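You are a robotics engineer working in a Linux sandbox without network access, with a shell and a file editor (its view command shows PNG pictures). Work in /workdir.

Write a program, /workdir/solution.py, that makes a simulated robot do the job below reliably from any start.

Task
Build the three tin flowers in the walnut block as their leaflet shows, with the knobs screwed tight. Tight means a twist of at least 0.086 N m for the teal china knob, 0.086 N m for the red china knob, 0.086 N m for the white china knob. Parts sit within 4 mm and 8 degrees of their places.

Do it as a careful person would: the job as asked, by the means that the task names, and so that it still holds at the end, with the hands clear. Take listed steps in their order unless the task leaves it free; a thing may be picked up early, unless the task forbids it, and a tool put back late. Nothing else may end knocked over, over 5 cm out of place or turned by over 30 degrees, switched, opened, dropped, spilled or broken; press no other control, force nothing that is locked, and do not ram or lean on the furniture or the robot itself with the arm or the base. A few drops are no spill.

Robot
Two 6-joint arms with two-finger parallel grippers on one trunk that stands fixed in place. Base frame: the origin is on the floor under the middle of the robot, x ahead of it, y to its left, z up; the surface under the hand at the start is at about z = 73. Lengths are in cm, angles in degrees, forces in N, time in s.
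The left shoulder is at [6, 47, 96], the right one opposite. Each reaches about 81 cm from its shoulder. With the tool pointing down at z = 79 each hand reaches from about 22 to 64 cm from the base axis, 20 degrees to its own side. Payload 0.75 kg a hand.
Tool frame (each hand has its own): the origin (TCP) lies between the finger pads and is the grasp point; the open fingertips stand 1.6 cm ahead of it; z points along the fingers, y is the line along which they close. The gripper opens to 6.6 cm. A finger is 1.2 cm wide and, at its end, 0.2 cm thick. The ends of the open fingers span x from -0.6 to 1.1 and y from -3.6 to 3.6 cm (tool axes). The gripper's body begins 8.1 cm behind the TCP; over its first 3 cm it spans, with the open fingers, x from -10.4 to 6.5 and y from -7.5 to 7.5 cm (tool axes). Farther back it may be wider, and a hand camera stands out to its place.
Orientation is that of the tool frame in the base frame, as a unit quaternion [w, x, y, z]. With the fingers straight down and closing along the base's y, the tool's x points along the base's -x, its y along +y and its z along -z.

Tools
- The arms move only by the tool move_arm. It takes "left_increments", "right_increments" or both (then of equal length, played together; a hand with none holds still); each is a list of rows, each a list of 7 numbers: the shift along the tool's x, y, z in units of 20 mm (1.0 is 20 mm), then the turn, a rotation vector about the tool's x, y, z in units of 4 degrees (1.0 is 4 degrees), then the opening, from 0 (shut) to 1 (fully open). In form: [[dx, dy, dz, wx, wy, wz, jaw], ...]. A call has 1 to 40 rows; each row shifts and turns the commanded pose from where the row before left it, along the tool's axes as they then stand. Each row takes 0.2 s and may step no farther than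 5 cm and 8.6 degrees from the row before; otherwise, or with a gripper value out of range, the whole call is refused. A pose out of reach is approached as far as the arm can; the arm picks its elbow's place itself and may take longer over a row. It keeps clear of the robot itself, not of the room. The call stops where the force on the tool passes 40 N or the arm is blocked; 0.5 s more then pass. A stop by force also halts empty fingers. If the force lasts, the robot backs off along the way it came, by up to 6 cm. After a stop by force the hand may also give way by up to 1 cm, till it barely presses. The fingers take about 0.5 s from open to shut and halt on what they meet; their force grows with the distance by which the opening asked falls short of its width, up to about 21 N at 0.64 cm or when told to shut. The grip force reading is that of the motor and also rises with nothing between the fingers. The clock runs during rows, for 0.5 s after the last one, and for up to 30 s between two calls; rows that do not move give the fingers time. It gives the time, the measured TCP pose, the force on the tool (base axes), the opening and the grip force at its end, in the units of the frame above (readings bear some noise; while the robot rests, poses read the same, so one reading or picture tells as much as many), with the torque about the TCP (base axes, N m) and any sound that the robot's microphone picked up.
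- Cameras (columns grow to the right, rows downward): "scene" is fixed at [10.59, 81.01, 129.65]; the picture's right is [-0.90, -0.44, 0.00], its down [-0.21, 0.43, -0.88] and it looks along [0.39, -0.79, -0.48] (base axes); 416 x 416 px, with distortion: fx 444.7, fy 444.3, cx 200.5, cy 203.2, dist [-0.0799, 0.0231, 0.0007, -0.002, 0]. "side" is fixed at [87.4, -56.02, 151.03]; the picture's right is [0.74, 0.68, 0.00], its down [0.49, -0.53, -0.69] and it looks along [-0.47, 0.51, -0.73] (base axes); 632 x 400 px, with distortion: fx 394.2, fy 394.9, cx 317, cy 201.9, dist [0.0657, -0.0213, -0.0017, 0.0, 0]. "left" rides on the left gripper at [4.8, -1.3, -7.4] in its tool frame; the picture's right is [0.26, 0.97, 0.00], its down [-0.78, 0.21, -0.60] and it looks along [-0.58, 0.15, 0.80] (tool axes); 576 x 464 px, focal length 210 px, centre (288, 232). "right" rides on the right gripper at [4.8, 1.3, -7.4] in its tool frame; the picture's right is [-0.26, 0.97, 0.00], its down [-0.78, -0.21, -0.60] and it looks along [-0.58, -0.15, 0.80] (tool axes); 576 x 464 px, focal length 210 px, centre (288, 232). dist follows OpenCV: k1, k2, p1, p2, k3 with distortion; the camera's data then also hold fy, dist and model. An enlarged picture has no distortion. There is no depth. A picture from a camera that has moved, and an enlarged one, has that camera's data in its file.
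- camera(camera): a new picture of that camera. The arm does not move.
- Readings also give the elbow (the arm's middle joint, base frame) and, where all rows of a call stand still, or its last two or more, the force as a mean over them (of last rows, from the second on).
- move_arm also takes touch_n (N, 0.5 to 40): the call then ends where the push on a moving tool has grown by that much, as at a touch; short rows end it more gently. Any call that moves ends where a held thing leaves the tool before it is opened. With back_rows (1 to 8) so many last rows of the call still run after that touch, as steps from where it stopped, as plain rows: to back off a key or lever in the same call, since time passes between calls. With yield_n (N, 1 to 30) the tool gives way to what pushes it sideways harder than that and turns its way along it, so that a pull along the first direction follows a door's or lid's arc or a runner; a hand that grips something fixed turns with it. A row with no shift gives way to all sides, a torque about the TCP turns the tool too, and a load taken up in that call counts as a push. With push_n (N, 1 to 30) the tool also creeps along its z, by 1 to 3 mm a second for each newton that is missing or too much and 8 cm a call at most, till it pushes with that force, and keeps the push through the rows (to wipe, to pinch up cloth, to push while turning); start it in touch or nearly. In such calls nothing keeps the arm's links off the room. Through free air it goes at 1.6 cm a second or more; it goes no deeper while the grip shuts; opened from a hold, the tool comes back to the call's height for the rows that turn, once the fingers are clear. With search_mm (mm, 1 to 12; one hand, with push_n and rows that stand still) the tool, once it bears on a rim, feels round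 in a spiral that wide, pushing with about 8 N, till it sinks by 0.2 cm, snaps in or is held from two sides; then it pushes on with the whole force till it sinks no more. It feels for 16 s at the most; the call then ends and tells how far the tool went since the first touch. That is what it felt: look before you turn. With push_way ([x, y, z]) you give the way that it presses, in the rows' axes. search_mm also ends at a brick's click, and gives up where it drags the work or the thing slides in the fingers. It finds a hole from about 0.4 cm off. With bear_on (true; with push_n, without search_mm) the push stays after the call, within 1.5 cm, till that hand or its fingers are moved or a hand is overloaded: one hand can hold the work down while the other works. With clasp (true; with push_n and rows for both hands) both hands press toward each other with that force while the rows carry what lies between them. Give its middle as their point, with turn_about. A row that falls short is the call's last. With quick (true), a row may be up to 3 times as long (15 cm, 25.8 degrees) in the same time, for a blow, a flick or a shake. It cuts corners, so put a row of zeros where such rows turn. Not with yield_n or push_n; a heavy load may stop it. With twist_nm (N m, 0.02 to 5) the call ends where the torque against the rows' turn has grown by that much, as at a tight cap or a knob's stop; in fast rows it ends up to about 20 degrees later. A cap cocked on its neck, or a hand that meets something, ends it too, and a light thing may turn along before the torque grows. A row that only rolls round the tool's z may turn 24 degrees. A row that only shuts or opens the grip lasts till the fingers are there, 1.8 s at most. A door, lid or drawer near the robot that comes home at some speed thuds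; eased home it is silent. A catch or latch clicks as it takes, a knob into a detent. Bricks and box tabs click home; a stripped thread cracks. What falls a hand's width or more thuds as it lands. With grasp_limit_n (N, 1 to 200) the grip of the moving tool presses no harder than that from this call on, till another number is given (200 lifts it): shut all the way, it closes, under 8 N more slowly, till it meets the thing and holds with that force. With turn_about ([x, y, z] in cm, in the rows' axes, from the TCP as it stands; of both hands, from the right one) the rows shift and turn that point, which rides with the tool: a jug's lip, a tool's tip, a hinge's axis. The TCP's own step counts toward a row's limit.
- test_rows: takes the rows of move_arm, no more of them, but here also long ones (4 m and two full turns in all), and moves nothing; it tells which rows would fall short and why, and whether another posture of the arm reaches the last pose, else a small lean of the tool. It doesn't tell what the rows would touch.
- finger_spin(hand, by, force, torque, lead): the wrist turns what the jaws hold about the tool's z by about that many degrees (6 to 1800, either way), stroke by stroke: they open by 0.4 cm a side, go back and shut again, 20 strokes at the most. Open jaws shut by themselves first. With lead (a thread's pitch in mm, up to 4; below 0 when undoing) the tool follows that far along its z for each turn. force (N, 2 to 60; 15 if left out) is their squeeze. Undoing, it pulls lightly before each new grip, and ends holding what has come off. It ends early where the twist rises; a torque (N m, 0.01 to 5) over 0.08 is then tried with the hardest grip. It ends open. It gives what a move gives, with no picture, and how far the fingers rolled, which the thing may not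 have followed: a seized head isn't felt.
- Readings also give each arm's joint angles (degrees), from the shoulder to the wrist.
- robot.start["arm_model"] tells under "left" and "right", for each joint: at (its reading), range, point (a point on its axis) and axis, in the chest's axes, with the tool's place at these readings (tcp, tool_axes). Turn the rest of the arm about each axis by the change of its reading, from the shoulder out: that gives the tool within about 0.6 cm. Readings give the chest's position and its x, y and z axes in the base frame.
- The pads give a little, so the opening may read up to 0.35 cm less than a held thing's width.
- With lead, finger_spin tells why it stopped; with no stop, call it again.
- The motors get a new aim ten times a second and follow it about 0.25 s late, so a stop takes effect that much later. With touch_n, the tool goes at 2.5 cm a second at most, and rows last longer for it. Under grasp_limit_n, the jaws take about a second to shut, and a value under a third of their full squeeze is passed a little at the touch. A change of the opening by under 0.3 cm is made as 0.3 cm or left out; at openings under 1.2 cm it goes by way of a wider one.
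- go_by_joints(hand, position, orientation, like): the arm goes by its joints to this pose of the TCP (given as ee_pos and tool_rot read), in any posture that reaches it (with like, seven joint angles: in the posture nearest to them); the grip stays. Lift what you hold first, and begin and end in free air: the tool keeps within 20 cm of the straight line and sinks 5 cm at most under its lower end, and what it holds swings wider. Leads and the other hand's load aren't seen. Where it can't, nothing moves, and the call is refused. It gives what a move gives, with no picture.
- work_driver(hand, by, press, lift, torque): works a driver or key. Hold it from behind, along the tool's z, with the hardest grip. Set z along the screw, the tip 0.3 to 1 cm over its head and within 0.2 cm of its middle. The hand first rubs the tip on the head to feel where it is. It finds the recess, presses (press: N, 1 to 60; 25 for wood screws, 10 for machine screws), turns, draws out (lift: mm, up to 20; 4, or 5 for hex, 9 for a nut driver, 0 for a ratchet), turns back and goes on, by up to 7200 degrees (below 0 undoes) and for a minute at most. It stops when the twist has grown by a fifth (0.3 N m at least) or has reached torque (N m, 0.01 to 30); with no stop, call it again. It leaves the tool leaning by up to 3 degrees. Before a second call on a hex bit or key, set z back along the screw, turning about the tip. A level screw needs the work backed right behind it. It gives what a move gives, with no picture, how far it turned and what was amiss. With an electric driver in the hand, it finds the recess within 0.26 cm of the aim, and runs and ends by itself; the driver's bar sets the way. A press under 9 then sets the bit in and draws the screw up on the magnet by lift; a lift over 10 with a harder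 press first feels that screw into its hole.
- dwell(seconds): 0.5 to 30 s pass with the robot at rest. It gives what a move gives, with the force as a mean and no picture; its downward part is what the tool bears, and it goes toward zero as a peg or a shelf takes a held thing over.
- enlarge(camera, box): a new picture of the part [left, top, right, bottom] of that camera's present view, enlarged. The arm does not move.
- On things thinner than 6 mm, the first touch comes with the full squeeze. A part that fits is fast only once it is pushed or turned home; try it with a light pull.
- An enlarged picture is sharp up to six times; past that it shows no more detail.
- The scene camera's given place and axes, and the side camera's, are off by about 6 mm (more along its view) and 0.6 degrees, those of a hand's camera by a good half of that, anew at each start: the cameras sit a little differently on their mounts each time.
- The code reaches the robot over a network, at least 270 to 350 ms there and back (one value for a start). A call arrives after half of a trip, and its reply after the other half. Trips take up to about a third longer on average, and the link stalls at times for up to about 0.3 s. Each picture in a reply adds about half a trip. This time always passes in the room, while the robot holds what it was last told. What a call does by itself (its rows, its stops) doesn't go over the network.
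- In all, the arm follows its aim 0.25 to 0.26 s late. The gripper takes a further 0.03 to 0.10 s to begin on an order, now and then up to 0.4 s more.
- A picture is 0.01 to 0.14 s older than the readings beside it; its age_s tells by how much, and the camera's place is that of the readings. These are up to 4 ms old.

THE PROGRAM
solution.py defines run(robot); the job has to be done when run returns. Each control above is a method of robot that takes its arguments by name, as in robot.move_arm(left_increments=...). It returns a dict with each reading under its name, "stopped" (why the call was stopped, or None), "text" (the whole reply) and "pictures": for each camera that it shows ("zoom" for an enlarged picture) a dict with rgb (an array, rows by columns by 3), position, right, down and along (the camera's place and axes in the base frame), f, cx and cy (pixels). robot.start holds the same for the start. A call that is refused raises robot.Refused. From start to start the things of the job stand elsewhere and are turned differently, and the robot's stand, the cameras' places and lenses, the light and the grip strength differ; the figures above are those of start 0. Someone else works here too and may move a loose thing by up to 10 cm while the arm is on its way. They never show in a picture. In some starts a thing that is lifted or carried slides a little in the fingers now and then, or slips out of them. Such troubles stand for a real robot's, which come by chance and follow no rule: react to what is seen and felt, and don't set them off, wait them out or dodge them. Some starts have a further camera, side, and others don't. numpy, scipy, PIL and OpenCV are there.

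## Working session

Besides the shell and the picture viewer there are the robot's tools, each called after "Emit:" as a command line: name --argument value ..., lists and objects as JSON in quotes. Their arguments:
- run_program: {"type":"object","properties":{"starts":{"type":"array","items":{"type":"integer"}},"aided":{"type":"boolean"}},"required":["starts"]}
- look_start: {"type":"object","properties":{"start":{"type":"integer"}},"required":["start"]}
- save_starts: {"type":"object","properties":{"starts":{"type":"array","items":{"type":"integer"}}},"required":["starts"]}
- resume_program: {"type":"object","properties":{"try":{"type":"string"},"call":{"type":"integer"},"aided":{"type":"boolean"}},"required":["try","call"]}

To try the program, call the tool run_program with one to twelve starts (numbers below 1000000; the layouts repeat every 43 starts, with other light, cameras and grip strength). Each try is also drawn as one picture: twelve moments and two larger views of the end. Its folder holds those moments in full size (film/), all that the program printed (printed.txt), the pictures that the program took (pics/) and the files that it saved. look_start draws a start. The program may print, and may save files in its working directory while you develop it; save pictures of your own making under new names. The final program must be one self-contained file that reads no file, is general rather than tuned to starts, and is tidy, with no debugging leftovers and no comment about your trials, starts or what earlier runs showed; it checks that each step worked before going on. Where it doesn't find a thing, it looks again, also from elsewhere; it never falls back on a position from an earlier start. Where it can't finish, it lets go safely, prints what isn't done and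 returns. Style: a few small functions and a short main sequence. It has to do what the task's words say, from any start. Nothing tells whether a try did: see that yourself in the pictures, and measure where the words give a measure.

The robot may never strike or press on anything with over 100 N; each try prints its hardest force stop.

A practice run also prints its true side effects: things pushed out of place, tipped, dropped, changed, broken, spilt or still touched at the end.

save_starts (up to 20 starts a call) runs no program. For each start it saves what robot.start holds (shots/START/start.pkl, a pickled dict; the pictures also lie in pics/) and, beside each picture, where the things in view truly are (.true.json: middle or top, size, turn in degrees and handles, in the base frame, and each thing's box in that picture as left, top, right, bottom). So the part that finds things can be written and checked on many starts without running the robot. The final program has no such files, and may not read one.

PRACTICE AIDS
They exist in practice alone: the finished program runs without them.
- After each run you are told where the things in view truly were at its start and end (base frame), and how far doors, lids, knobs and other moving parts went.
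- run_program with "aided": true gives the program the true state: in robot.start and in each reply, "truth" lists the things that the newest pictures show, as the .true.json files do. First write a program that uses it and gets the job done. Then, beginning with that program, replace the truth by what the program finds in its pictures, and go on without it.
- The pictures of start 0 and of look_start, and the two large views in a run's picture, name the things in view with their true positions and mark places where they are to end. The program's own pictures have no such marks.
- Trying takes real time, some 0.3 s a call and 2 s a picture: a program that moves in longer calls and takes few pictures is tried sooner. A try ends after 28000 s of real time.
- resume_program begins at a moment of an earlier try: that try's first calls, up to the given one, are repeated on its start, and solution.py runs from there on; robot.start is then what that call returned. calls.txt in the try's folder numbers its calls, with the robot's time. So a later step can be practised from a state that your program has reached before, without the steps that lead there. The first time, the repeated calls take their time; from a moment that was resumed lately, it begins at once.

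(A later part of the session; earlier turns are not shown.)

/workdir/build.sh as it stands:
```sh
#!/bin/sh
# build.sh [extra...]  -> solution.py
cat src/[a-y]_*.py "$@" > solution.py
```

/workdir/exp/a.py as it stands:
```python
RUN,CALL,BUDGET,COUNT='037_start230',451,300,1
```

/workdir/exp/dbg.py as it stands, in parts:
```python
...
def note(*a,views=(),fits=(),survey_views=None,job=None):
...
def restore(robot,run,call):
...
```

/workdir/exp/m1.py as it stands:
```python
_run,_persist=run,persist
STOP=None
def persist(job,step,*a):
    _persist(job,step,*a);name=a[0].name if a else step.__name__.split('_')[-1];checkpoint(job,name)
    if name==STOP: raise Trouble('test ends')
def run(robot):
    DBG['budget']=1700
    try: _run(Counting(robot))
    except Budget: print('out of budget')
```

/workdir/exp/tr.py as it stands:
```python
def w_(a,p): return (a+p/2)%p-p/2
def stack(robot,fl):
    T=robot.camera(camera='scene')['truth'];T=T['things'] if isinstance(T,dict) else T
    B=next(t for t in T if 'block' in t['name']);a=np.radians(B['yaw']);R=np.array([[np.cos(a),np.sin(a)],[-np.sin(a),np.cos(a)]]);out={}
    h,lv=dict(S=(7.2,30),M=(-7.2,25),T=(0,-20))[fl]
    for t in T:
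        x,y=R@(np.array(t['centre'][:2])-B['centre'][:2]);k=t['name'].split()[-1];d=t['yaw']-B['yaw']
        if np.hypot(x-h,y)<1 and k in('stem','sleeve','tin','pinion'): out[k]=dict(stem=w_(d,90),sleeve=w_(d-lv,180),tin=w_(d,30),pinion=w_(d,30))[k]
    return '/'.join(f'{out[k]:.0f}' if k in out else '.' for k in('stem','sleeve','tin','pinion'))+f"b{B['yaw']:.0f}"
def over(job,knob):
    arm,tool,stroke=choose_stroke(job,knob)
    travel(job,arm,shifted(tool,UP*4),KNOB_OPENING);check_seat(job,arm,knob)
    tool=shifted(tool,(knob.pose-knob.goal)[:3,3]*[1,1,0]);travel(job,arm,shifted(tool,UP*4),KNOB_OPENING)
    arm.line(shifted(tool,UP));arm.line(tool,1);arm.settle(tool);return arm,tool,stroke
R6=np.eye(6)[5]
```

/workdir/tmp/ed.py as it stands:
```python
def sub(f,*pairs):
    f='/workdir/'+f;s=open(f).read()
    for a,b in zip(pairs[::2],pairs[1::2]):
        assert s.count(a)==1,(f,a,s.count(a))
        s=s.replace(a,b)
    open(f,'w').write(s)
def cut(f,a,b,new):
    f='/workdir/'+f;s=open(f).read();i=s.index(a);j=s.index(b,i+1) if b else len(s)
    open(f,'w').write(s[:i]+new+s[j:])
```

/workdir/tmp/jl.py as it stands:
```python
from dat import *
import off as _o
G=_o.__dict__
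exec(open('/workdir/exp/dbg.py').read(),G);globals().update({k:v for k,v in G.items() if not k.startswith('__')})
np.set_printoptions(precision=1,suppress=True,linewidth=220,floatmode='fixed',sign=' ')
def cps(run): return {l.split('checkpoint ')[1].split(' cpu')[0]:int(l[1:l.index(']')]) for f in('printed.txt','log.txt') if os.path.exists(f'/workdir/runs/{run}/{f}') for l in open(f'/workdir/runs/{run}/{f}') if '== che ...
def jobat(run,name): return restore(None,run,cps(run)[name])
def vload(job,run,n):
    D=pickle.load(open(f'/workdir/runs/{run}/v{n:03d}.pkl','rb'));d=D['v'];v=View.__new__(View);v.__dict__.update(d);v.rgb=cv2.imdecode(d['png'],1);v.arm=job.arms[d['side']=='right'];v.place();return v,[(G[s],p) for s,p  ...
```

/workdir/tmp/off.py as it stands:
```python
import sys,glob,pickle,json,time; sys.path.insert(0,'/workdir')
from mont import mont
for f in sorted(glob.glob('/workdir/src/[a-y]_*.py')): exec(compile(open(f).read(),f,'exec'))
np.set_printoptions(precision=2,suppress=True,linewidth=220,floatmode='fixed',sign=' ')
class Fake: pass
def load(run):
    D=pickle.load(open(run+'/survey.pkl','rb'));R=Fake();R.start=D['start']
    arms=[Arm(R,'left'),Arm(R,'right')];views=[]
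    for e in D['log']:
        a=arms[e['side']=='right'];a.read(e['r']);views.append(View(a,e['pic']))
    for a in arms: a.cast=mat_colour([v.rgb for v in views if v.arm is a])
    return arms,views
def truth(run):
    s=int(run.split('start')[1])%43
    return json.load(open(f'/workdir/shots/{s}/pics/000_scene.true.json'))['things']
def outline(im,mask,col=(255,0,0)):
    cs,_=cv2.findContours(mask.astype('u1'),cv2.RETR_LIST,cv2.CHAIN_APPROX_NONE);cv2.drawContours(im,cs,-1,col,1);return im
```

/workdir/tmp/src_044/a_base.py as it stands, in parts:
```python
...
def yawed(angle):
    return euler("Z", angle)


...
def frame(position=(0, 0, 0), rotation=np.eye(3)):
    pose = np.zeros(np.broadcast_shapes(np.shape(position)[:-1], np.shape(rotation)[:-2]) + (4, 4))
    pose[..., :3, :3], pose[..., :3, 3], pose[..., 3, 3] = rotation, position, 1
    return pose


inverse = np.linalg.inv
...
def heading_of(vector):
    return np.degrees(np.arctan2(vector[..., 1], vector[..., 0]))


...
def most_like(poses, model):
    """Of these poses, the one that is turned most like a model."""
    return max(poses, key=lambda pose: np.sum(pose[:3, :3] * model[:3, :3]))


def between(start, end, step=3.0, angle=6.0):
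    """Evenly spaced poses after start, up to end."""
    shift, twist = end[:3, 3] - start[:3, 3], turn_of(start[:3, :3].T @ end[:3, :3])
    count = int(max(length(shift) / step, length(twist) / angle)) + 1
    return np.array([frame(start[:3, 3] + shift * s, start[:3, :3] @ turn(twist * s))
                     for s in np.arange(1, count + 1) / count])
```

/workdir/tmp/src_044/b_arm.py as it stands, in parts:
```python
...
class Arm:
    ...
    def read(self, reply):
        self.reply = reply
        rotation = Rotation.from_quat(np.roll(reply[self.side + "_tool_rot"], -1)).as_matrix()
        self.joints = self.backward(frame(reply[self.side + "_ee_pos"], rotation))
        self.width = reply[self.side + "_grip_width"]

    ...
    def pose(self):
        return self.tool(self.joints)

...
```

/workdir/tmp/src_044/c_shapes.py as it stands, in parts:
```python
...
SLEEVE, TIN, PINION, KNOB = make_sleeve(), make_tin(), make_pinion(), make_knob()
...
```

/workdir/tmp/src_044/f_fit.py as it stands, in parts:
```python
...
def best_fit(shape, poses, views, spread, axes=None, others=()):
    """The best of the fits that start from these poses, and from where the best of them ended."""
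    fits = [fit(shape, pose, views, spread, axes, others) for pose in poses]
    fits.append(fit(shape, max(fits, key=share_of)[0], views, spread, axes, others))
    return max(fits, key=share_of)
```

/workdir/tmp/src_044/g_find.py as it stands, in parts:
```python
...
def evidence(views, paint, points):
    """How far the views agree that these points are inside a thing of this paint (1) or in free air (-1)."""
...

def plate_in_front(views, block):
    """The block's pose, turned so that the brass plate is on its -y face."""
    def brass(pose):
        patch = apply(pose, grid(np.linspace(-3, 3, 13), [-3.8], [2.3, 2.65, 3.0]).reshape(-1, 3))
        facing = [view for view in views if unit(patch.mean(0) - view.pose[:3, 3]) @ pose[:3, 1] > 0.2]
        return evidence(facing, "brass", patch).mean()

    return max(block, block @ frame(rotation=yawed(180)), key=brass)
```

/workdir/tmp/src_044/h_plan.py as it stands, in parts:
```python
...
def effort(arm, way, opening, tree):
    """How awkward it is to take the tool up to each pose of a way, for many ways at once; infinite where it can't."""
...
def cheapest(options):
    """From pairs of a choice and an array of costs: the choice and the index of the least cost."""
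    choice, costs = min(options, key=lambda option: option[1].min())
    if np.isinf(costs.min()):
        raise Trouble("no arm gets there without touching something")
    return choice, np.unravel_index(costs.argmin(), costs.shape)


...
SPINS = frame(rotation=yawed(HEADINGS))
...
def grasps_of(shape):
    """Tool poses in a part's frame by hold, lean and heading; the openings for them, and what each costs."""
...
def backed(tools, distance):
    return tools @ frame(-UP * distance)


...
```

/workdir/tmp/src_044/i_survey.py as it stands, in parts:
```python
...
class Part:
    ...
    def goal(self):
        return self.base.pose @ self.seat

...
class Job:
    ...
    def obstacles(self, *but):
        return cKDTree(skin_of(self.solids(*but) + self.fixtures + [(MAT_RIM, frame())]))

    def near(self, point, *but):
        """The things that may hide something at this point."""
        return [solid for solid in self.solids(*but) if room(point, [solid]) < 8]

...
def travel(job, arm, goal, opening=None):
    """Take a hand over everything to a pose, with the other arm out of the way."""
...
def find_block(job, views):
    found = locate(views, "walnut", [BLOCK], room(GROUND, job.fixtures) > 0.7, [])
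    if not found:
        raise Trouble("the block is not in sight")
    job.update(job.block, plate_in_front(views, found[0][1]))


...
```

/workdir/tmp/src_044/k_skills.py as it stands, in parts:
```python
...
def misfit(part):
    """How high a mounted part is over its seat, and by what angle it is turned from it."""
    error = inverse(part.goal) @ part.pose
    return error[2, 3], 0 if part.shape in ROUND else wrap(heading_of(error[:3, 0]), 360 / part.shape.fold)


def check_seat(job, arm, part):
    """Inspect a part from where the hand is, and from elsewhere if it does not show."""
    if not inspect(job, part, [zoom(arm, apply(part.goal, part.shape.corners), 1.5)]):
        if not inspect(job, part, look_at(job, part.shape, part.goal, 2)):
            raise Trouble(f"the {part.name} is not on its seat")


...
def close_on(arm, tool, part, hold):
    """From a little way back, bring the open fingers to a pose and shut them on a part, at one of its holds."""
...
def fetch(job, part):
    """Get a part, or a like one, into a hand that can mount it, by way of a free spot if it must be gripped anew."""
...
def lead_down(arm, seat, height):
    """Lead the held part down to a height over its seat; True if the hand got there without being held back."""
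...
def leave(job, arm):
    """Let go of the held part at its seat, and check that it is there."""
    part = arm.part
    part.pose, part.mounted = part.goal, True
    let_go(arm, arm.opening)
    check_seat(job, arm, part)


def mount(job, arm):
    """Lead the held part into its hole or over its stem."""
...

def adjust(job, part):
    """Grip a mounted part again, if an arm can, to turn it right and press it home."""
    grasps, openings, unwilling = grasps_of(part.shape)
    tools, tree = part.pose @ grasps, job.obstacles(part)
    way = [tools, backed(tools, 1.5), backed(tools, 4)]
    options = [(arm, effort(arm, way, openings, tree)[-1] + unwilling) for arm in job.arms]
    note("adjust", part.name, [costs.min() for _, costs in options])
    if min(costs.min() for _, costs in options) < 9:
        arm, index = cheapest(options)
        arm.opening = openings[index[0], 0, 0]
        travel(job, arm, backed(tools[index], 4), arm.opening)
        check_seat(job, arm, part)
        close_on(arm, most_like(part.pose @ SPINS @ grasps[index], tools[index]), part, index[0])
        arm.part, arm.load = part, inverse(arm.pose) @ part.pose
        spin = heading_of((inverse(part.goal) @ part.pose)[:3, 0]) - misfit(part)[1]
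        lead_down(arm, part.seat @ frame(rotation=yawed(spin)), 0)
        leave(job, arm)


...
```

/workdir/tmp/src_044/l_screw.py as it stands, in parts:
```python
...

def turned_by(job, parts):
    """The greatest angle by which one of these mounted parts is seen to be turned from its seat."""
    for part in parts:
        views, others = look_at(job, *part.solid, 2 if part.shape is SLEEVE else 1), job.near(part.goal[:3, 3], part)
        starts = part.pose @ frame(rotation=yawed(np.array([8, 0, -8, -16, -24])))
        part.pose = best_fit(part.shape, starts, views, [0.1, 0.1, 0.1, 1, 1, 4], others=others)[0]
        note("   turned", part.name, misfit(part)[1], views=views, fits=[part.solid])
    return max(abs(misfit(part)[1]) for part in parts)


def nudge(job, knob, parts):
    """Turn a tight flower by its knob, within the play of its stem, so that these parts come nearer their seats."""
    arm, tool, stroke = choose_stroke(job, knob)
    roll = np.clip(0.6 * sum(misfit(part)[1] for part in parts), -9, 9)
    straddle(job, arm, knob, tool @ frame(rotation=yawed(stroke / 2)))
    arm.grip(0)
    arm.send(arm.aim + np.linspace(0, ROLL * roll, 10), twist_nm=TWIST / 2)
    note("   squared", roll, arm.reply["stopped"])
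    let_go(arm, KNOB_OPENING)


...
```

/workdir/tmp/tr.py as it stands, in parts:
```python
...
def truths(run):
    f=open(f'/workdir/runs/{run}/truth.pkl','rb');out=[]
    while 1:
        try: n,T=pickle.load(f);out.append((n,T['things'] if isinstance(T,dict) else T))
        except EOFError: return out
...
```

```bash
cd /workdir; cat src/f_fit.py; grep -h "turned short flower's leaf" runs/044_start216/log.txt | head; grep -n "ROUND\|is SLEEVE\|is TIN" src/*.py | cut -c1-170
```

```text
# ---------------------------------------------------------------- fitting a shape to the edges in pictures

CHANCE = np.random.default_rng(0).standard_normal((500, 6)) * np.linspace(0, 1.6, 500)[:, None]
share_of = itemgetter(1)


def edges_near(view, shape, pose, reach, others):
    """A shape's edge points and cross directions; how far along these, how clearly and how finely edges are seen."""
    eye = view.pose[:3, 3]
    points, tangents = shape.edges(apply(inverse(pose), eye))
    points, tangents = apply(pose, points), tangents @ pose[:3, :3].T
    pixel = max((apply(pose, shape.middle) - eye) @ view.pose[:3, 2], 3) / view.focal
    across = np.cross(tangents, unit(points - eye))
    sizes = length(across) * view.takes_in(view.project(points))
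    keep = share_out(sizes, max(sizes.sum() / 250, pixel * 30, 1))[0]
    for other, place in fingers_at(view.tool, view.width - 0.1) + list(others):
        keep = keep[~other.hides(apply(inverse(place), eye), apply(inverse(place), points[keep]))]
    points, across = points[keep], unit(across[keep])
    steps = np.arange(-int(reach / pixel) - 6, int(reach / pixel) + 7)
    pixels = view.project(points)
    way = (view.project(points + across * pixel) - pixels)[:, None]
    lines, aside = pixels[:, None] + way * steps[:, None], way[..., ::-1] * [1, -1]
    left, middle, right = (sample(tones_of(view), lines + aside * side) for side in (-1.5, 0, 1.5))
    slope = length(np.gradient(left + middle + right, axis=1)) / 3
    before, after = np.roll(slope, 1, 1), np.roll(slope, -1, 1)
    clear = slope ** 2 / (slope ** 2 + length(right - left) ** 2 / 4 + 0.015 ** 2)
    clear *= (slope > before) & (slope >= after) & view.takes_in(lines) & (np.abs(steps) < steps[-1] - 1)
    places = (steps + 0.5 * (before - after) / np.minimum(before - 2 * slope + after, -1e-6)) * pixel
    best = np.argsort(np.abs(steps) * 0.3 / steps[-1] - clear, 1)[:, :6]
    return (points, across, np.take_along_axis(places, best, 1), np.take_along_axis(clear, best, 1),
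            np.full(len(points), 0.02 + 0.7 * pixel))


def fit(shape, pose, views, spread, axes=None, others=()):
    """Move a pose till the shape's edges lie on those in the views; gives it, and the share of edges that were found.

    Spread is how far off it may be: along, then about, the given axes (else those of the base, at its middle)."""
    axes, spread = frame(apply(pose, shape.middle)) if axes is None else axes, np.array(spread, float)
    total, fitted = np.zeros(6), pose
    reach = 2.5 * (spread[:3].max() + np.radians(spread[3:].max()) * shape.height / 2) + 0.1
    for scale in (1, 0.5, 0.2, 0, 0):
        points, across, places, clear, noise = (np.concatenate(group) for group in zip(
            *(edges_near(view, shape, fitted, max(reach * scale, 0.15), others) for view in views)))
        if len(points) < 12:
            return pose, 0.0
        turning = np.radians(np.cross(points - axes[:3, 3], across))
        slopes = np.hstack([across @ axes[:3, :3], turning @ axes[:3, :3]]) * spread
        blur = noise + 0.25 * scale * length(slopes)

        def agreement(changes, width):
            misses = (places - (changes @ slopes.T)[..., None]).astype(np.float32)
            return clear / (1 + (misses / width[:, None]) ** 2) ** 2

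        trials = CHANCE * scale if scale else CHANCE[:1]
        scores = agreement(trials, blur * 1.5).max(2).mean(1) - 0.002 * np.sum((trials + total) ** 2, 1)
        change = trials[scores.argmax()]
        for width in np.linspace(blur * 1.5, (blur + noise) * 0.75, 8):
            shares = agreement(change, width) ** 2
            weighted = slopes.T * shares.max(1) ** 0.5 / (2 * width) ** 2
            aims = np.sum(shares * places, 1) / (shares.sum(1) + 1e-9)
            change = np.linalg.solve(weighted @ slopes + np.eye(6), weighted @ aims - total)
        total += change
        fitted = axes @ frame(total[:3] * spread[:3], turn(total[3:] * spread[3:])) @ inverse(axes) @ pose
    return fitted, agreement(change, noise * 2).max(1).mean()


def best_fit(shape, poses, views, spread, axes=None, others=()):
    """The best of the fits that start from these poses, and from where the best of them ended."""
    fits = [fit(shape, pose, views, spread, axes, others) for pose in poses]
    fits.append(fit(shape, max(fits, key=share_of)[0], views, spread, axes, others))
    return max(fits, key=share_of)
[634]    turned short flower's leaf sleeve -8.62  #89 #90
[650]    turned short flower's leaf sleeve -26.36  #93 #94
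[669]    turned short flower's leaf sleeve -35.45  #97 #98
[700]    turned short flower's leaf sleeve -58.58  #104 #105
[719]    turned short flower's leaf sleeve -85.09  #108 #109
[736]    turned short flower's leaf sleeve 65.74  #112 #113
[758]    turned short flower's leaf sleeve 65.39  #116 #117
[778]    turned short flower's leaf sleeve 62.16  #121 #122
[796]    turned short flower's leaf sleeve 59.63  #125 #126
[811]    turned short flower's leaf sleeve 58.75  #129 #130
src/g_find.py:6:GROUND = grid(np.arange(-19.8, 36, CELL), np.arange(-60, 48, CELL), [0])[:, :, 0]
src/g_find.py:7:AROUND = lathe([(3, -1), (1.5, 2)], np.arange(0, 360, 45)).reshape(-1, 3)
src/g_find.py:44:    hidden = evidence(views, "any", GROUND[:, :, None] + UP * TABLE_Z)
src/g_find.py:49:        inner, outer = (look_up(hidden, GROUND[0, 0], spots + rim @ rotation.T).mean(1) for rim in (inside, outside))
src/g_find.py:62:    spot = GROUND.reshape(-1, 3)[smooth.argmax()]
src/g_find.py:70:        strength = strength * (length(GROUND - spot) > 4)
src/g_find.py:162:    strength = painted(views, paint, GROUND).clip(0) * region
src/g_find.py:163:    spots, found, shapes = GROUND[strength > 0.15], [], list(shapes)
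src/g_find.py:168:        seen_in = best_views(views, spot + AROUND)
src/g_find.py:174:        strength[room(GROUND, [solid]) < 0.7 if solid else length(GROUND - spot * [1, 1, 0]) < 2.5] = 0
src/h_plan.py:109:ROUND = KNOB, SHORT_SPINDLE, LONG_SPINDLE  # these sit right at any turn
src/h_plan.py:114:    return 12 if shape in ROUND else shape.fold
src/h_plan.py:165:    return (costs.T + heights * (0.6 if part.shape in ROUND else 1.5 if part.shape is SLEEVE else 2.5)).T
src/i_survey.py:136:    choices, closer = [best_views(views, spot + AROUND) for spot in spots], []
src/i_survey.py:142:                closer += [zoom(arm, spot + AROUND, 1.5) for spot in mine]
src/i_survey.py:163:    return (room(GROUND, job.fixtures + job.solids()) > 0.7) & (GROUND[..., 0] < 30)
src/i_survey.py:167:    found = locate(views, "walnut", [BLOCK], room(GROUND, job.fixtures) > 0.7, [])
src/i_survey.py:197:    region = length((GROUND - apply(supposed, part.shape.middle))[..., :2]) < part.shape.radius + 3
src/i_survey.py:221:    views += look_closer(job, views, peaks(painted(views, "any", GROUND).clip(0) * free_ground(job)))
src/k_skills.py:19:    arm.load = inverse(arm.pose) @ (most_like(pose @ SPINS, before) if shape in ROUND else pose)
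src/k_skills.py:59:    return error[2, 3], 0 if part.shape in ROUND else wrap(heading_of(error[:3, 0]), 360 / part.shape.fold)
src/k_skills.py:123:    spots = GROUND[::3, ::3].reshape(-1, 3)
src/k_skills.py:308:    spins = SPINS if part.shape in ROUND else SPINS[::len(SPINS) // part.shape.fold]
src/k_skills.py:336:    tin = next(part for part in job.parts if part.base is arm.part.base and part.shape is TIN)
src/l_screw.py:56:        views, others = look_at(job, *part.solid, 2 if part.shape is SLEEVE else 1), job.near(part.goal[:3, 3], part)
```

```bash
cd /workdir; export OMP_NUM_THREADS=1; cat > tmp/tb.py <<'E'
from jl import *
import re
from tr import truths,stack
def truth_at(run,n):
    B=None;s={}
    for c,T in truths(run):
        B=next((t for t in T if 'block' in t['name']),B)
        if c<=n and B: s=stack(T,B)
    return s
for run in sys.argv[1:]:
    job=restore(None,run,max(cps(run).values()))
    for l in open(f'/workdir/runs/{run}/log.txt'):
        m=re.match(r"\[(\d+)\]\s+turned (.*) (-?[\d.]+) ((?: #\d+)+)",l)
        if not m: continue
        part=next(p for p in job.parts if p.name==m[2]);L=[vload(job,run,int(k)) for k in re.findall(r'\d+',m[4])];views=[v for v,_ in L];pose=L[0][1][0][1]
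        others=job.near(part.goal[:3,3],part);t=time.time()
        pose0=frame(pose[:3,3],part.goal[:3,:3])
        half=180/part.shape.fold
        starts=pose0@frame(rotation=yawed(np.arange(-half,half,7.5)))
        p,sh=best_fit(part.shape,starts,views,[0.1,0.1,0.1,1,1,4],others=others);part.pose=p;part.lead=0
        k={'sho':'S','bra':'S','mid':'M','cop':'M','tal':'T','sil':'T'}[part.name[:3]]+('sle' if part.shape is SLEEVE else 'tin')
        print(run,m[1],k,'old',m[3],'new %.1f (%.2f)'%(misfit(part)[1],sh),'true',truth_at(run,int(m[1])).get(k),'%.1fs'%(time.time()-t),flush=True)
E
cd tmp; (timeout 550 python3 tb.py 044_start216 044_start225 044_start238 044_start241 044_start242 > o1.txt 2>&1 &  timeout 550 python3 tb.py 044_start266 044_start267 044_start269 044_start275 044_start279 044_start280 > o2.txt 2>&1; wait); cat o1.txt o2.txt | cut -c5-
```

```text
start216 634 Ssle old -8.62 new 61.2 (0.76) true 61.0 2.3s
start216 636 Stin old 4.70 new 4.6 (0.89) true 4.0 0.4s
start216 650 Ssle old -26.36 new 62.3 (0.78) true 61.0 2.2s
start216 652 Stin old 4.67 new 4.5 (0.88) true 4.0 0.4s
start216 669 Ssle old -35.45 new 64.9 (0.79) true 65.0 1.9s
start216 671 Stin old 8.51 new 8.4 (0.89) true 8.0 0.4s
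start216 700 Ssle old -58.58 new 61.6 (0.80) true 61.0 2.1s
start216 702 Stin old -2.36 new -2.5 (0.88) true -3.0 0.4s
start216 719 Ssle old -85.09 new 65.7 (0.77) true 65.0 2.2s
start216 721 Stin old 2.20 new 2.1 (0.89) true 2.0 0.4s
start216 736 Ssle old 65.74 new 65.4 (0.78) true 65.0 2.1s
start216 738 Stin old 1.93 new 2.2 (0.89) true 2.0 0.3s
start216 758 Ssle old 65.39 new 65.2 (0.81) true 65.0 2.2s
start216 760 Stin old 1.79 new 1.8 (0.89) true 2.0 0.4s
start216 778 Ssle old 62.16 new 62.0 (0.77) true 61.0 2.2s
start216 780 Stin old -2.19 new -2.4 (0.90) true -2.0 0.4s
start216 796 Ssle old 59.63 new 59.7 (0.79) true 58.0 2.1s
start216 798 Stin old -4.88 new -4.8 (0.88) true -5.0 0.4s
start216 811 Ssle old 58.75 new 58.7 (0.79) true 58.0 2.1s
start216 813 Stin old -5.30 new -4.9 (0.88) true -5.0 0.4s
start216 884 Msle old 3.53 new 3.1 (0.70) true 3.0 3.5s
start216 886 Mtin old 3.27 new 3.1 (0.90) true 3.0 0.4s
start216 959 Tsle old 4.76 new 4.9 (0.72) true 4.0 3.7s
start216 961 Ttin old -2.01 new -2.0 (0.88) true -3.0 0.5s
start216 974 Tsle old 3.17 new 3.2 (0.72) true 3.0 3.8s
start216 976 Ttin old -3.82 new -3.7 (0.88) true -4.0 0.4s
start225 677 Ssle old 2.07 new 2.1 (0.71) true 2.0 1.8s
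start225 679 Stin old 2.88 new 3.2 (0.90) true 3.0 0.3s
start225 745 Msle old 1.24 new 1.3 (0.77) true 2.0 2.6s
start225 747 Mtin old 2.35 new 2.4 (0.88) true 3.0 0.4s
start225 828 Tsle old -0.96 new -1.0 (0.76) true 0.0 4.0s
start225 830 Ttin old -3.20 new -3.2 (0.87) true -3.0 0.4s
start238 903 Ssle old -2.43 new -1.9 (0.71) true -3.0 2.2s
start238 905 Stin old -2.52 new -2.6 (0.90) true -3.0 0.5s
start238 970 Msle old 1.21 new 1.5 (0.76) true 1.0 3.9s
start238 972 Mtin old 0.52 new 0.5 (0.88) true 0.0 0.4s
start238 1041 Tsle old 2.14 new 2.1 (0.76) true 2.0 3.1s
start238 1043 Ttin old 2.68 new 2.6 (0.88) true 2.0 0.3s
start241 779 Ssle old 1.33 new 0.9 (0.74) true 1.0 1.5s
start241 781 Stin old 0.39 new 0.4 (0.90) true 0.0 0.3s
start241 844 Msle old 0.70 new 0.9 (0.63) true 0.0 2.9s
start241 846 Mtin old -0.13 new -0.0 (0.88) true 0.0 0.4s
start241 911 Tsle old 2.16 new 2.2 (0.73) true 2.0 3.5s
start241 913 Ttin old 2.78 new 3.0 (0.86) true 3.0 0.4s
start242 942 Ssle old -0.38 new -0.2 (0.76) true 0.0 1.9s
start242 944 Stin old -1.27 new -1.4 (0.91) true 0.0 0.4s
start242 1024 Msle old 0.27 new 0.4 (0.73) true 1.0 3.3s
start242 1026 Mtin old -0.87 new -0.8 (0.86) true 0.0 0.5s
start242 1107 Tsle old -0.09 new -0.1 (0.77) true 1.0 3.9s
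start242 1109 Ttin old 4.20 new 4.4 (0.86) true 5.0 0.5s
start242 1123 Tsle old -2.09 new -2.2 (0.79) true -1.0 4.2s
start242 1125 Ttin old 2.33 new 2.1 (0.87) true 3.0 0.5s
start266 791 Ssle old 1.60 new 1.7 (0.71) true 1.0 2.3s
start266 793 Stin old -0.39 new -0.3 (0.89) true 0.0 0.5s
start266 866 Msle old 4.33 new 4.5 (0.74) true 4.0 3.4s
start266 868 Mtin old 3.47 new 3.6 (0.87) true 3.0 0.4s
start266 885 Msle old 0.16 new 0.2 (0.73) true 0.0 3.3s
start266 887 Mtin old -0.75 new -0.6 (0.88) true -1.0 0.5s
start266 966 Tsle old -1.40 new -1.6 (0.72) true -1.0 3.6s
start266 968 Ttin old -4.61 new -4.6 (0.85) true -5.0 0.5s
start266 985 Tsle old 1.51 new 1.5 (0.73) true 2.0 4.0s
start266 987 Ttin old -2.01 new -1.9 (0.84) true -2.0 0.5s
start267 1065 Ssle old -1.69 new -1.9 (0.73) true -2.0 2.1s
start267 1067 Stin old -3.47 new -3.6 (0.91) true -3.0 0.4s
start267 1144 Msle old 1.42 new 1.3 (0.67) true 1.0 3.5s
start267 1146 Mtin old 0.36 new 0.4 (0.86) true 0.0 0.4s
start267 1219 Tsle old 3.93 new 3.9 (0.77) true 4.0 3.9s
start267 1221 Ttin old 6.16 new 6.1 (0.89) true 6.0 0.5s
start267 1235 Tsle old -0.96 new -0.9 (0.77) true -1.0 3.8s
start267 1237 Ttin old 1.13 new 1.2 (0.88) true 1.0 0.5s
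start269 677 Ssle old -1.72 new -1.4 (0.73) true -2.0 1.9s
start269 679 Stin old -2.60 new -2.6 (0.90) true -3.0 0.4s
start269 758 Msle old 1.31 new 1.2 (0.77) true 2.0 2.9s
start269 760 Mtin old 0.21 new 0.2 (0.90) true 1.0 0.3s
start269 832 Tsle old 2.97 new 3.0 (0.75) true 3.0 3.3s
start269 834 Ttin old 3.20 new 3.3 (0.87) true 4.0 0.4s
start275 788 Ssle old -5.21 new -4.9 (0.72) true -5.0 2.0s
start275 790 Stin old -5.17 new -5.2 (0.89) true -5.0 0.5s
start275 804 Ssle old 1.10 new 1.4 (0.74) true 1.0 1.7s
start275 806 Stin old 0.76 new 0.8 (0.90) true 1.0 0.4s
start275 879 Msle old 1.78 new 1.6 (0.72) true 1.0 3.8s
start275 881 Mtin old -0.46 new -0.4 (0.90) true -1.0 0.5s
start275 954 Tsle old 0.96 new 0.8 (0.71) true 1.0 3.6s
start275 956 Ttin old -3.50 new -3.2 (0.86) true -3.0 0.4s
start279 672 Ssle old -2.66 new -2.4 (0.74) true -2.0 1.7s
start279 674 Stin old -2.07 new -2.0 (0.90) true -2.0 0.3s
start279 741 Msle old 1.84 new 2.1 (0.73) true 3.0 2.9s
start279 743 Mtin old 1.48 new 1.4 (0.88) true 2.0 0.4s
start279 811 Tsle old 1.41 new 1.4 (0.78) true 2.0 3.2s
start279 813 Ttin old 1.21 new 1.3 (0.89) true 2.0 0.4s
start280 626 Ssle old -11.11 new -11.0 (0.67) true -11.0 2.0s
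start280 628 Stin old 2.18 new 2.2 (0.87) true 2.0 0.3s
start280 645 Ssle old -6.56 new -7.1 (0.68) true -7.0 1.9s
start280 647 Stin old 6.14 new 6.3 (0.85) true 6.0 0.3s
start280 663 Ssle old -6.38 new -6.4 (0.68) true -6.0 2.4s
start280 665 Stin old 7.24 new 7.2 (0.86) true 7.0 0.5s
start280 694 Ssle old -9.77 new -9.5 (0.68) true -10.0 2.2s
start280 696 Stin old -2.61 new -2.6 (0.86) true -2.0 0.4s
start280 713 Ssle old -5.90 new -6.2 (0.70) true -6.0 2.3s
start280 715 Stin old 0.91 new 0.5 (0.85) true 1.0 0.4s
start280 784 Msle old 4.02 new 4.0 (0.74) true 5.0 3.4s
start280 786 Mtin old 2.94 new 2.9 (0.85) true 3.0 0.4s
start280 800 Msle old 0.55 new 0.6 (0.75) true 1.0 3.9s
start280 802 Mtin old -0.99 new -0.8 (0.84) true -1.0 0.5s
start280 886 Tsle old 1.00 new 1.1 (0.67) true 2.0 3.9s
start280 888 Ttin old 3.04 new 3.0 (0.86) true 3.0 0.5s
```

```bash
cd /workdir; export OMP_NUM_THREADS=1; cat src/a_base.py | sed -n 55,99p; python3 - <<'E'
import sys;sys.path.insert(0,'tmp')
from ed import *
sub('src/g_find.py','''def plate_in_front(views, block):
    """The block's pose, turned so that the brass plate is on its -y face."""
''','''def plate_in_front(views, block, before):
    """The block's pose, turned so that the brass plate is on its -y face: by the views, and by how it stood before."""
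''','''        return evidence(facing, "brass", patch).mean()
''','''        return evidence(facing, "brass", patch).mean() + (0 if before is None else pose[:3, 0] @ before[:3, 0])
''')
sub('src/i_survey.py','plate_in_front(views, found[0][1])','plate_in_front(views, found[0][1], job.block.pose)')
s=open('src/l_screw.py').read();i=s.index('def turned_by');j=s.index('def nudge');f=s[i:j]
open('src/l_screw.py','w').write(s[:i]+s[j:])
f=f.replace('np.array([8, 0, -8, -16, -24])','np.arange(0, 360 / part.shape.fold, 7.5)')
sub('src/k_skills.py','def check_seat(',f+'def check_seat(')
cut('src/k_skills.py','def adjust(',None,'''def righted(part):
    """A mounted part's seat, at the nearest turn at which it sits right."""
    return part.seat @ frame(rotation=yawed(heading_of((inverse(part.goal) @ part.pose)[:3, 0]) - misfit(part)[1]))


def adjust(job, part):
    """Grip a mounted part again, if an arm can, to turn it right and press it home."""
    grasps, openings, unwilling = grasps_of(part.shape)
    tools, tree = part.pose @ grasps, job.obstacles(part)
    turning = [pose @ grasps for pose in between(part.pose, part.base.pose @ righted(part), 2, 15)]
    way = [tools, backed(tools, 1.5), backed(tools, 4), *turning, backed(turning[-1], 4)]
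    options = [(arm, effort(arm, way, openings, tree)[-1] + unwilling) for arm in job.arms]
    note("adjust", part.name, [costs.min() for _, costs in options])
    if min(costs.min() for _, costs in options) < 9:
        arm, index = cheapest(options)
        arm.opening = openings[index[0], 0, 0]
        travel(job, arm, backed(tools[index], 4), arm.opening)
        check_seat(job, arm, part)
        close_on(arm, most_like(part.pose @ SPINS @ grasps[index], tools[index]), part, index[0])
        arm.part, arm.load = part, inverse(arm.pose) @ part.pose
        lead_down(arm, righted(part), 0)
        leave(job, arm)


def set_right(job, part):
    for _ in range(2):
        height, angle = misfit(part)
        if height > 0.35 or abs(angle) > 3:
            adjust(job, part)


def add_part(job, part):
    """Mount a part. Leaves that it is to cover are looked at once more, while they can still be gripped."""
    if not part.mounted:
        under = [other for other in job.parts if other.base is part.base and other.mounted][-1:]
        if under and under[0].shape is SLEEVE and turned_by(job, under) > 3:
            set_right(job, under[0])
        mount(job, fetch(job, part))
    set_right(job, part)
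''')
open('exp/a.py','w').write("RUN,CALL,BUDGET,COUNT='044_start216',373,200,1\n")
E
./build.sh exp/dbg.py exp/q3.py exp/a.py; python3 -c "import solution"
```

```text
    """Points given in a pose's frame (or, as a list, in each of many poses' frames), as seen from outside it."""
    moved = np.asarray(points) @ np.swapaxes(pose[..., :3, :3], -1, -2)
    return moved + (pose[..., None, :3, 3] if np.ndim(points) > 1 else pose[..., :3, 3])


def shifted(pose, shift):
    return frame(pose[..., :3, 3] + shift, pose[..., :3, :3])


def grid(*axes):
    return np.stack(np.meshgrid(*axes, indexing="ij"), -1)


def heading_of(vector):
    return np.degrees(np.arctan2(vector[..., 1], vector[..., 0]))


def tilt_of(pose):
    """Angle between a pose's z axis and the upward direction."""
    return np.degrees(np.arccos(np.clip(pose[..., 2, 2], -1, 1)))


def wrap(angle, period=360.0):
    return (angle + period / 2) % period - period / 2


def length(vector):
    return np.linalg.norm(vector, axis=-1)


def unit(vector):
    return vector / (length(vector)[..., None] + 1e-12)


def most_like(poses, model):
    """Of these poses, the one that is turned most like a model."""
    return max(poses, key=lambda pose: np.sum(pose[:3, :3] * model[:3, :3]))


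def between(start, end, step=3.0, angle=6.0):
    """Evenly spaced poses after start, up to end."""
    shift, twist = end[:3, 3] - start[:3, 3], turn_of(start[:3, :3].T @ end[:3, :3])
    count = int(max(length(shift) / step, length(twist) / angle)) + 1
    return np.array([frame(start[:3, 3] + shift * s, start[:3, :3] @ turn(twist * s))
                     for s in np.arange(1, count + 1) / count])
```

Emit:
resume_program --try "044_start216" --call 373 --aided true

```text
start 216: the program ran to its end; ended at 851 s after 37 calls; force stops 0; side effects: none; picture: runs/045_start216/film.png
truly, at the start (base frame, cm): walnut block middle [42.9, -1.1, 76.1], turned 129.0 degrees; middle stem middle [56.0, 31.0, 79.7], turned -90.0 degrees; leaf sleeve middle [42.0, 33.4, 75.3], turned 127.0 degrees; short green spindle middle [32.4, 35.0, 75.8], turned 13.0 degrees; copper tart tin middle [55.0, -16.5, 74.8], turned -90.0 degrees; dark pinion middle [44.9, -20.0, 74.8], turned 80.0 degrees; tall stem middle [56.0, 24.5, 81.3], turned -90.0 degrees; leaf sleeve middle [52.1, 15.4, 75.3], turned 110.0 degrees; long green spindle middle [60.2, 15.7, 77.4], turned 29.0 degrees; silver tart tin middle [39.9, -43.0, 73.6], turned -108.0 degrees; dark pinion middle [42.5, -25.7, 74.8], turned -95.0 degrees; short stem middle [56.0, 18.0, 78.1], turned -90.0 degrees; leaf sleeve middle [38.2, 25.7, 75.3], turned 163.0 degrees; brass tart tin middle [61.0, -37.0, 74.5], turned 114.0 degrees; dark pinion middle [50.6, -43.9, 73.6], turned -60.0 degrees; teal china knob middle [58.9, -23.8, 75.3], turned 159.0 degrees
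truly, at the end (base frame, cm): walnut block middle [34.3, -3.2, 76.1], turned 94.0 degrees; middle stem middle [34.7, -10.4, 81.3], turned -86.0 degrees; leaf sleeve middle [33.8, 4.0, 80.1], turned 137.0 degrees; short green spindle middle [34.7, -10.4, 82.8], turned 71.0 degrees; copper tart tin middle [55.0, -16.5, 74.8], turned -90.0 degrees; dark pinion middle [44.9, -20.0, 74.8], turned 80.0 degrees; tall stem middle [34.2, -3.2, 82.9], turned -86.0 degrees; leaf sleeve middle [34.3, -3.2, 80.1], turned 80.0 degrees; long green spindle middle [34.2, -3.2, 84.4], turned -6.0 degrees; silver tart tin middle [39.9, -43.0, 73.6], turned -108.0 degrees; dark pinion middle [42.5, -25.7, 74.8], turned -95.0 degrees; short stem middle [33.8, 4.0, 79.7], turned -177.0 degrees; leaf sleeve middle [34.7, -10.4, 80.1], turned -56.0 degrees; brass tart tin middle [33.8, 4.0, 81.8], turned 135.0 degrees; dark pinion middle [50.6, -43.9, 73.6], turned -60.0 degrees; teal china knob middle [58.9, -23.8, 75.3], turned 159.0 degrees
```

```bash
cd /workdir; cat runs/045_start216/log.txt | cut -c1-160; python3 final.py; cp -r src tmp/src_046; ./build.sh exp/dbg.py exp/m1.py
```

```text
[377]    turned short flower's leaf sleeve 55.23  #1 #2
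[377] adjust short flower's leaf sleeve (0.72 5.84) 
[379]    sits short flower's leaf sleeve 0.80 (0.04 55.45)  #3
[383]    at [ 0.04 -0.   -0.01] 
[385]    width 1.46 
[386]    home [ 0.05 -0.03  0.14] (0.30 -1.50 0.50) 1.46 [-53.72  32.4   91.38 -10.49  43.18  24.58] 
[389]    sits short flower's leaf sleeve 0.76 (0.01 -0.01)  #4
[389] fetch brass tin ((left True inf) (right True 1.18)) (0.00 0.18) 
[389] pick brass tin right [ 16.7  -36.92  -0.24] tilt 36.96 lean -30.00 az 315 
[392]    seen 0.86 d[-0.   -0.02  0.  ] r[ 0.2 -0.1  0.5]  #5
[394]    at [0.06 0.01 0.13] 
[396]    width 5.45 
[398]    held brass tin 0.85 d[0.09 0.12 0.12] r[-0.5 -0.1  0.6]  #6
[398]    seat 0.77 release 0.00 heading -179.35 
[400]    held brass tin 0.78 d[-0.03 -0.06 -0.09] r[ 0.9 -0.6  0.7]  #7
[400]    base short stem 0.67 d[ 0.09 -0.06  0.  ] r[ 0. -0. -0.]  #8
[404]    above [ 0.02 -0.04  0.43] 
[405]    engage [ 0.03 -0.07 -0.68] (-2.00 -5.80 -0.90) 5.45 
[406]    home [0.03 0.04 0.26] (-1.40 -5.30 0.50) 5.45 [ 73.1   46.86  66.05 -36.04  58.57 -91.39] 
[409]    sits brass tin 0.86 (0.08 -0.53)  #9
unused globals ['run']
unused attrs set() []
1887 lines; longest 120
```

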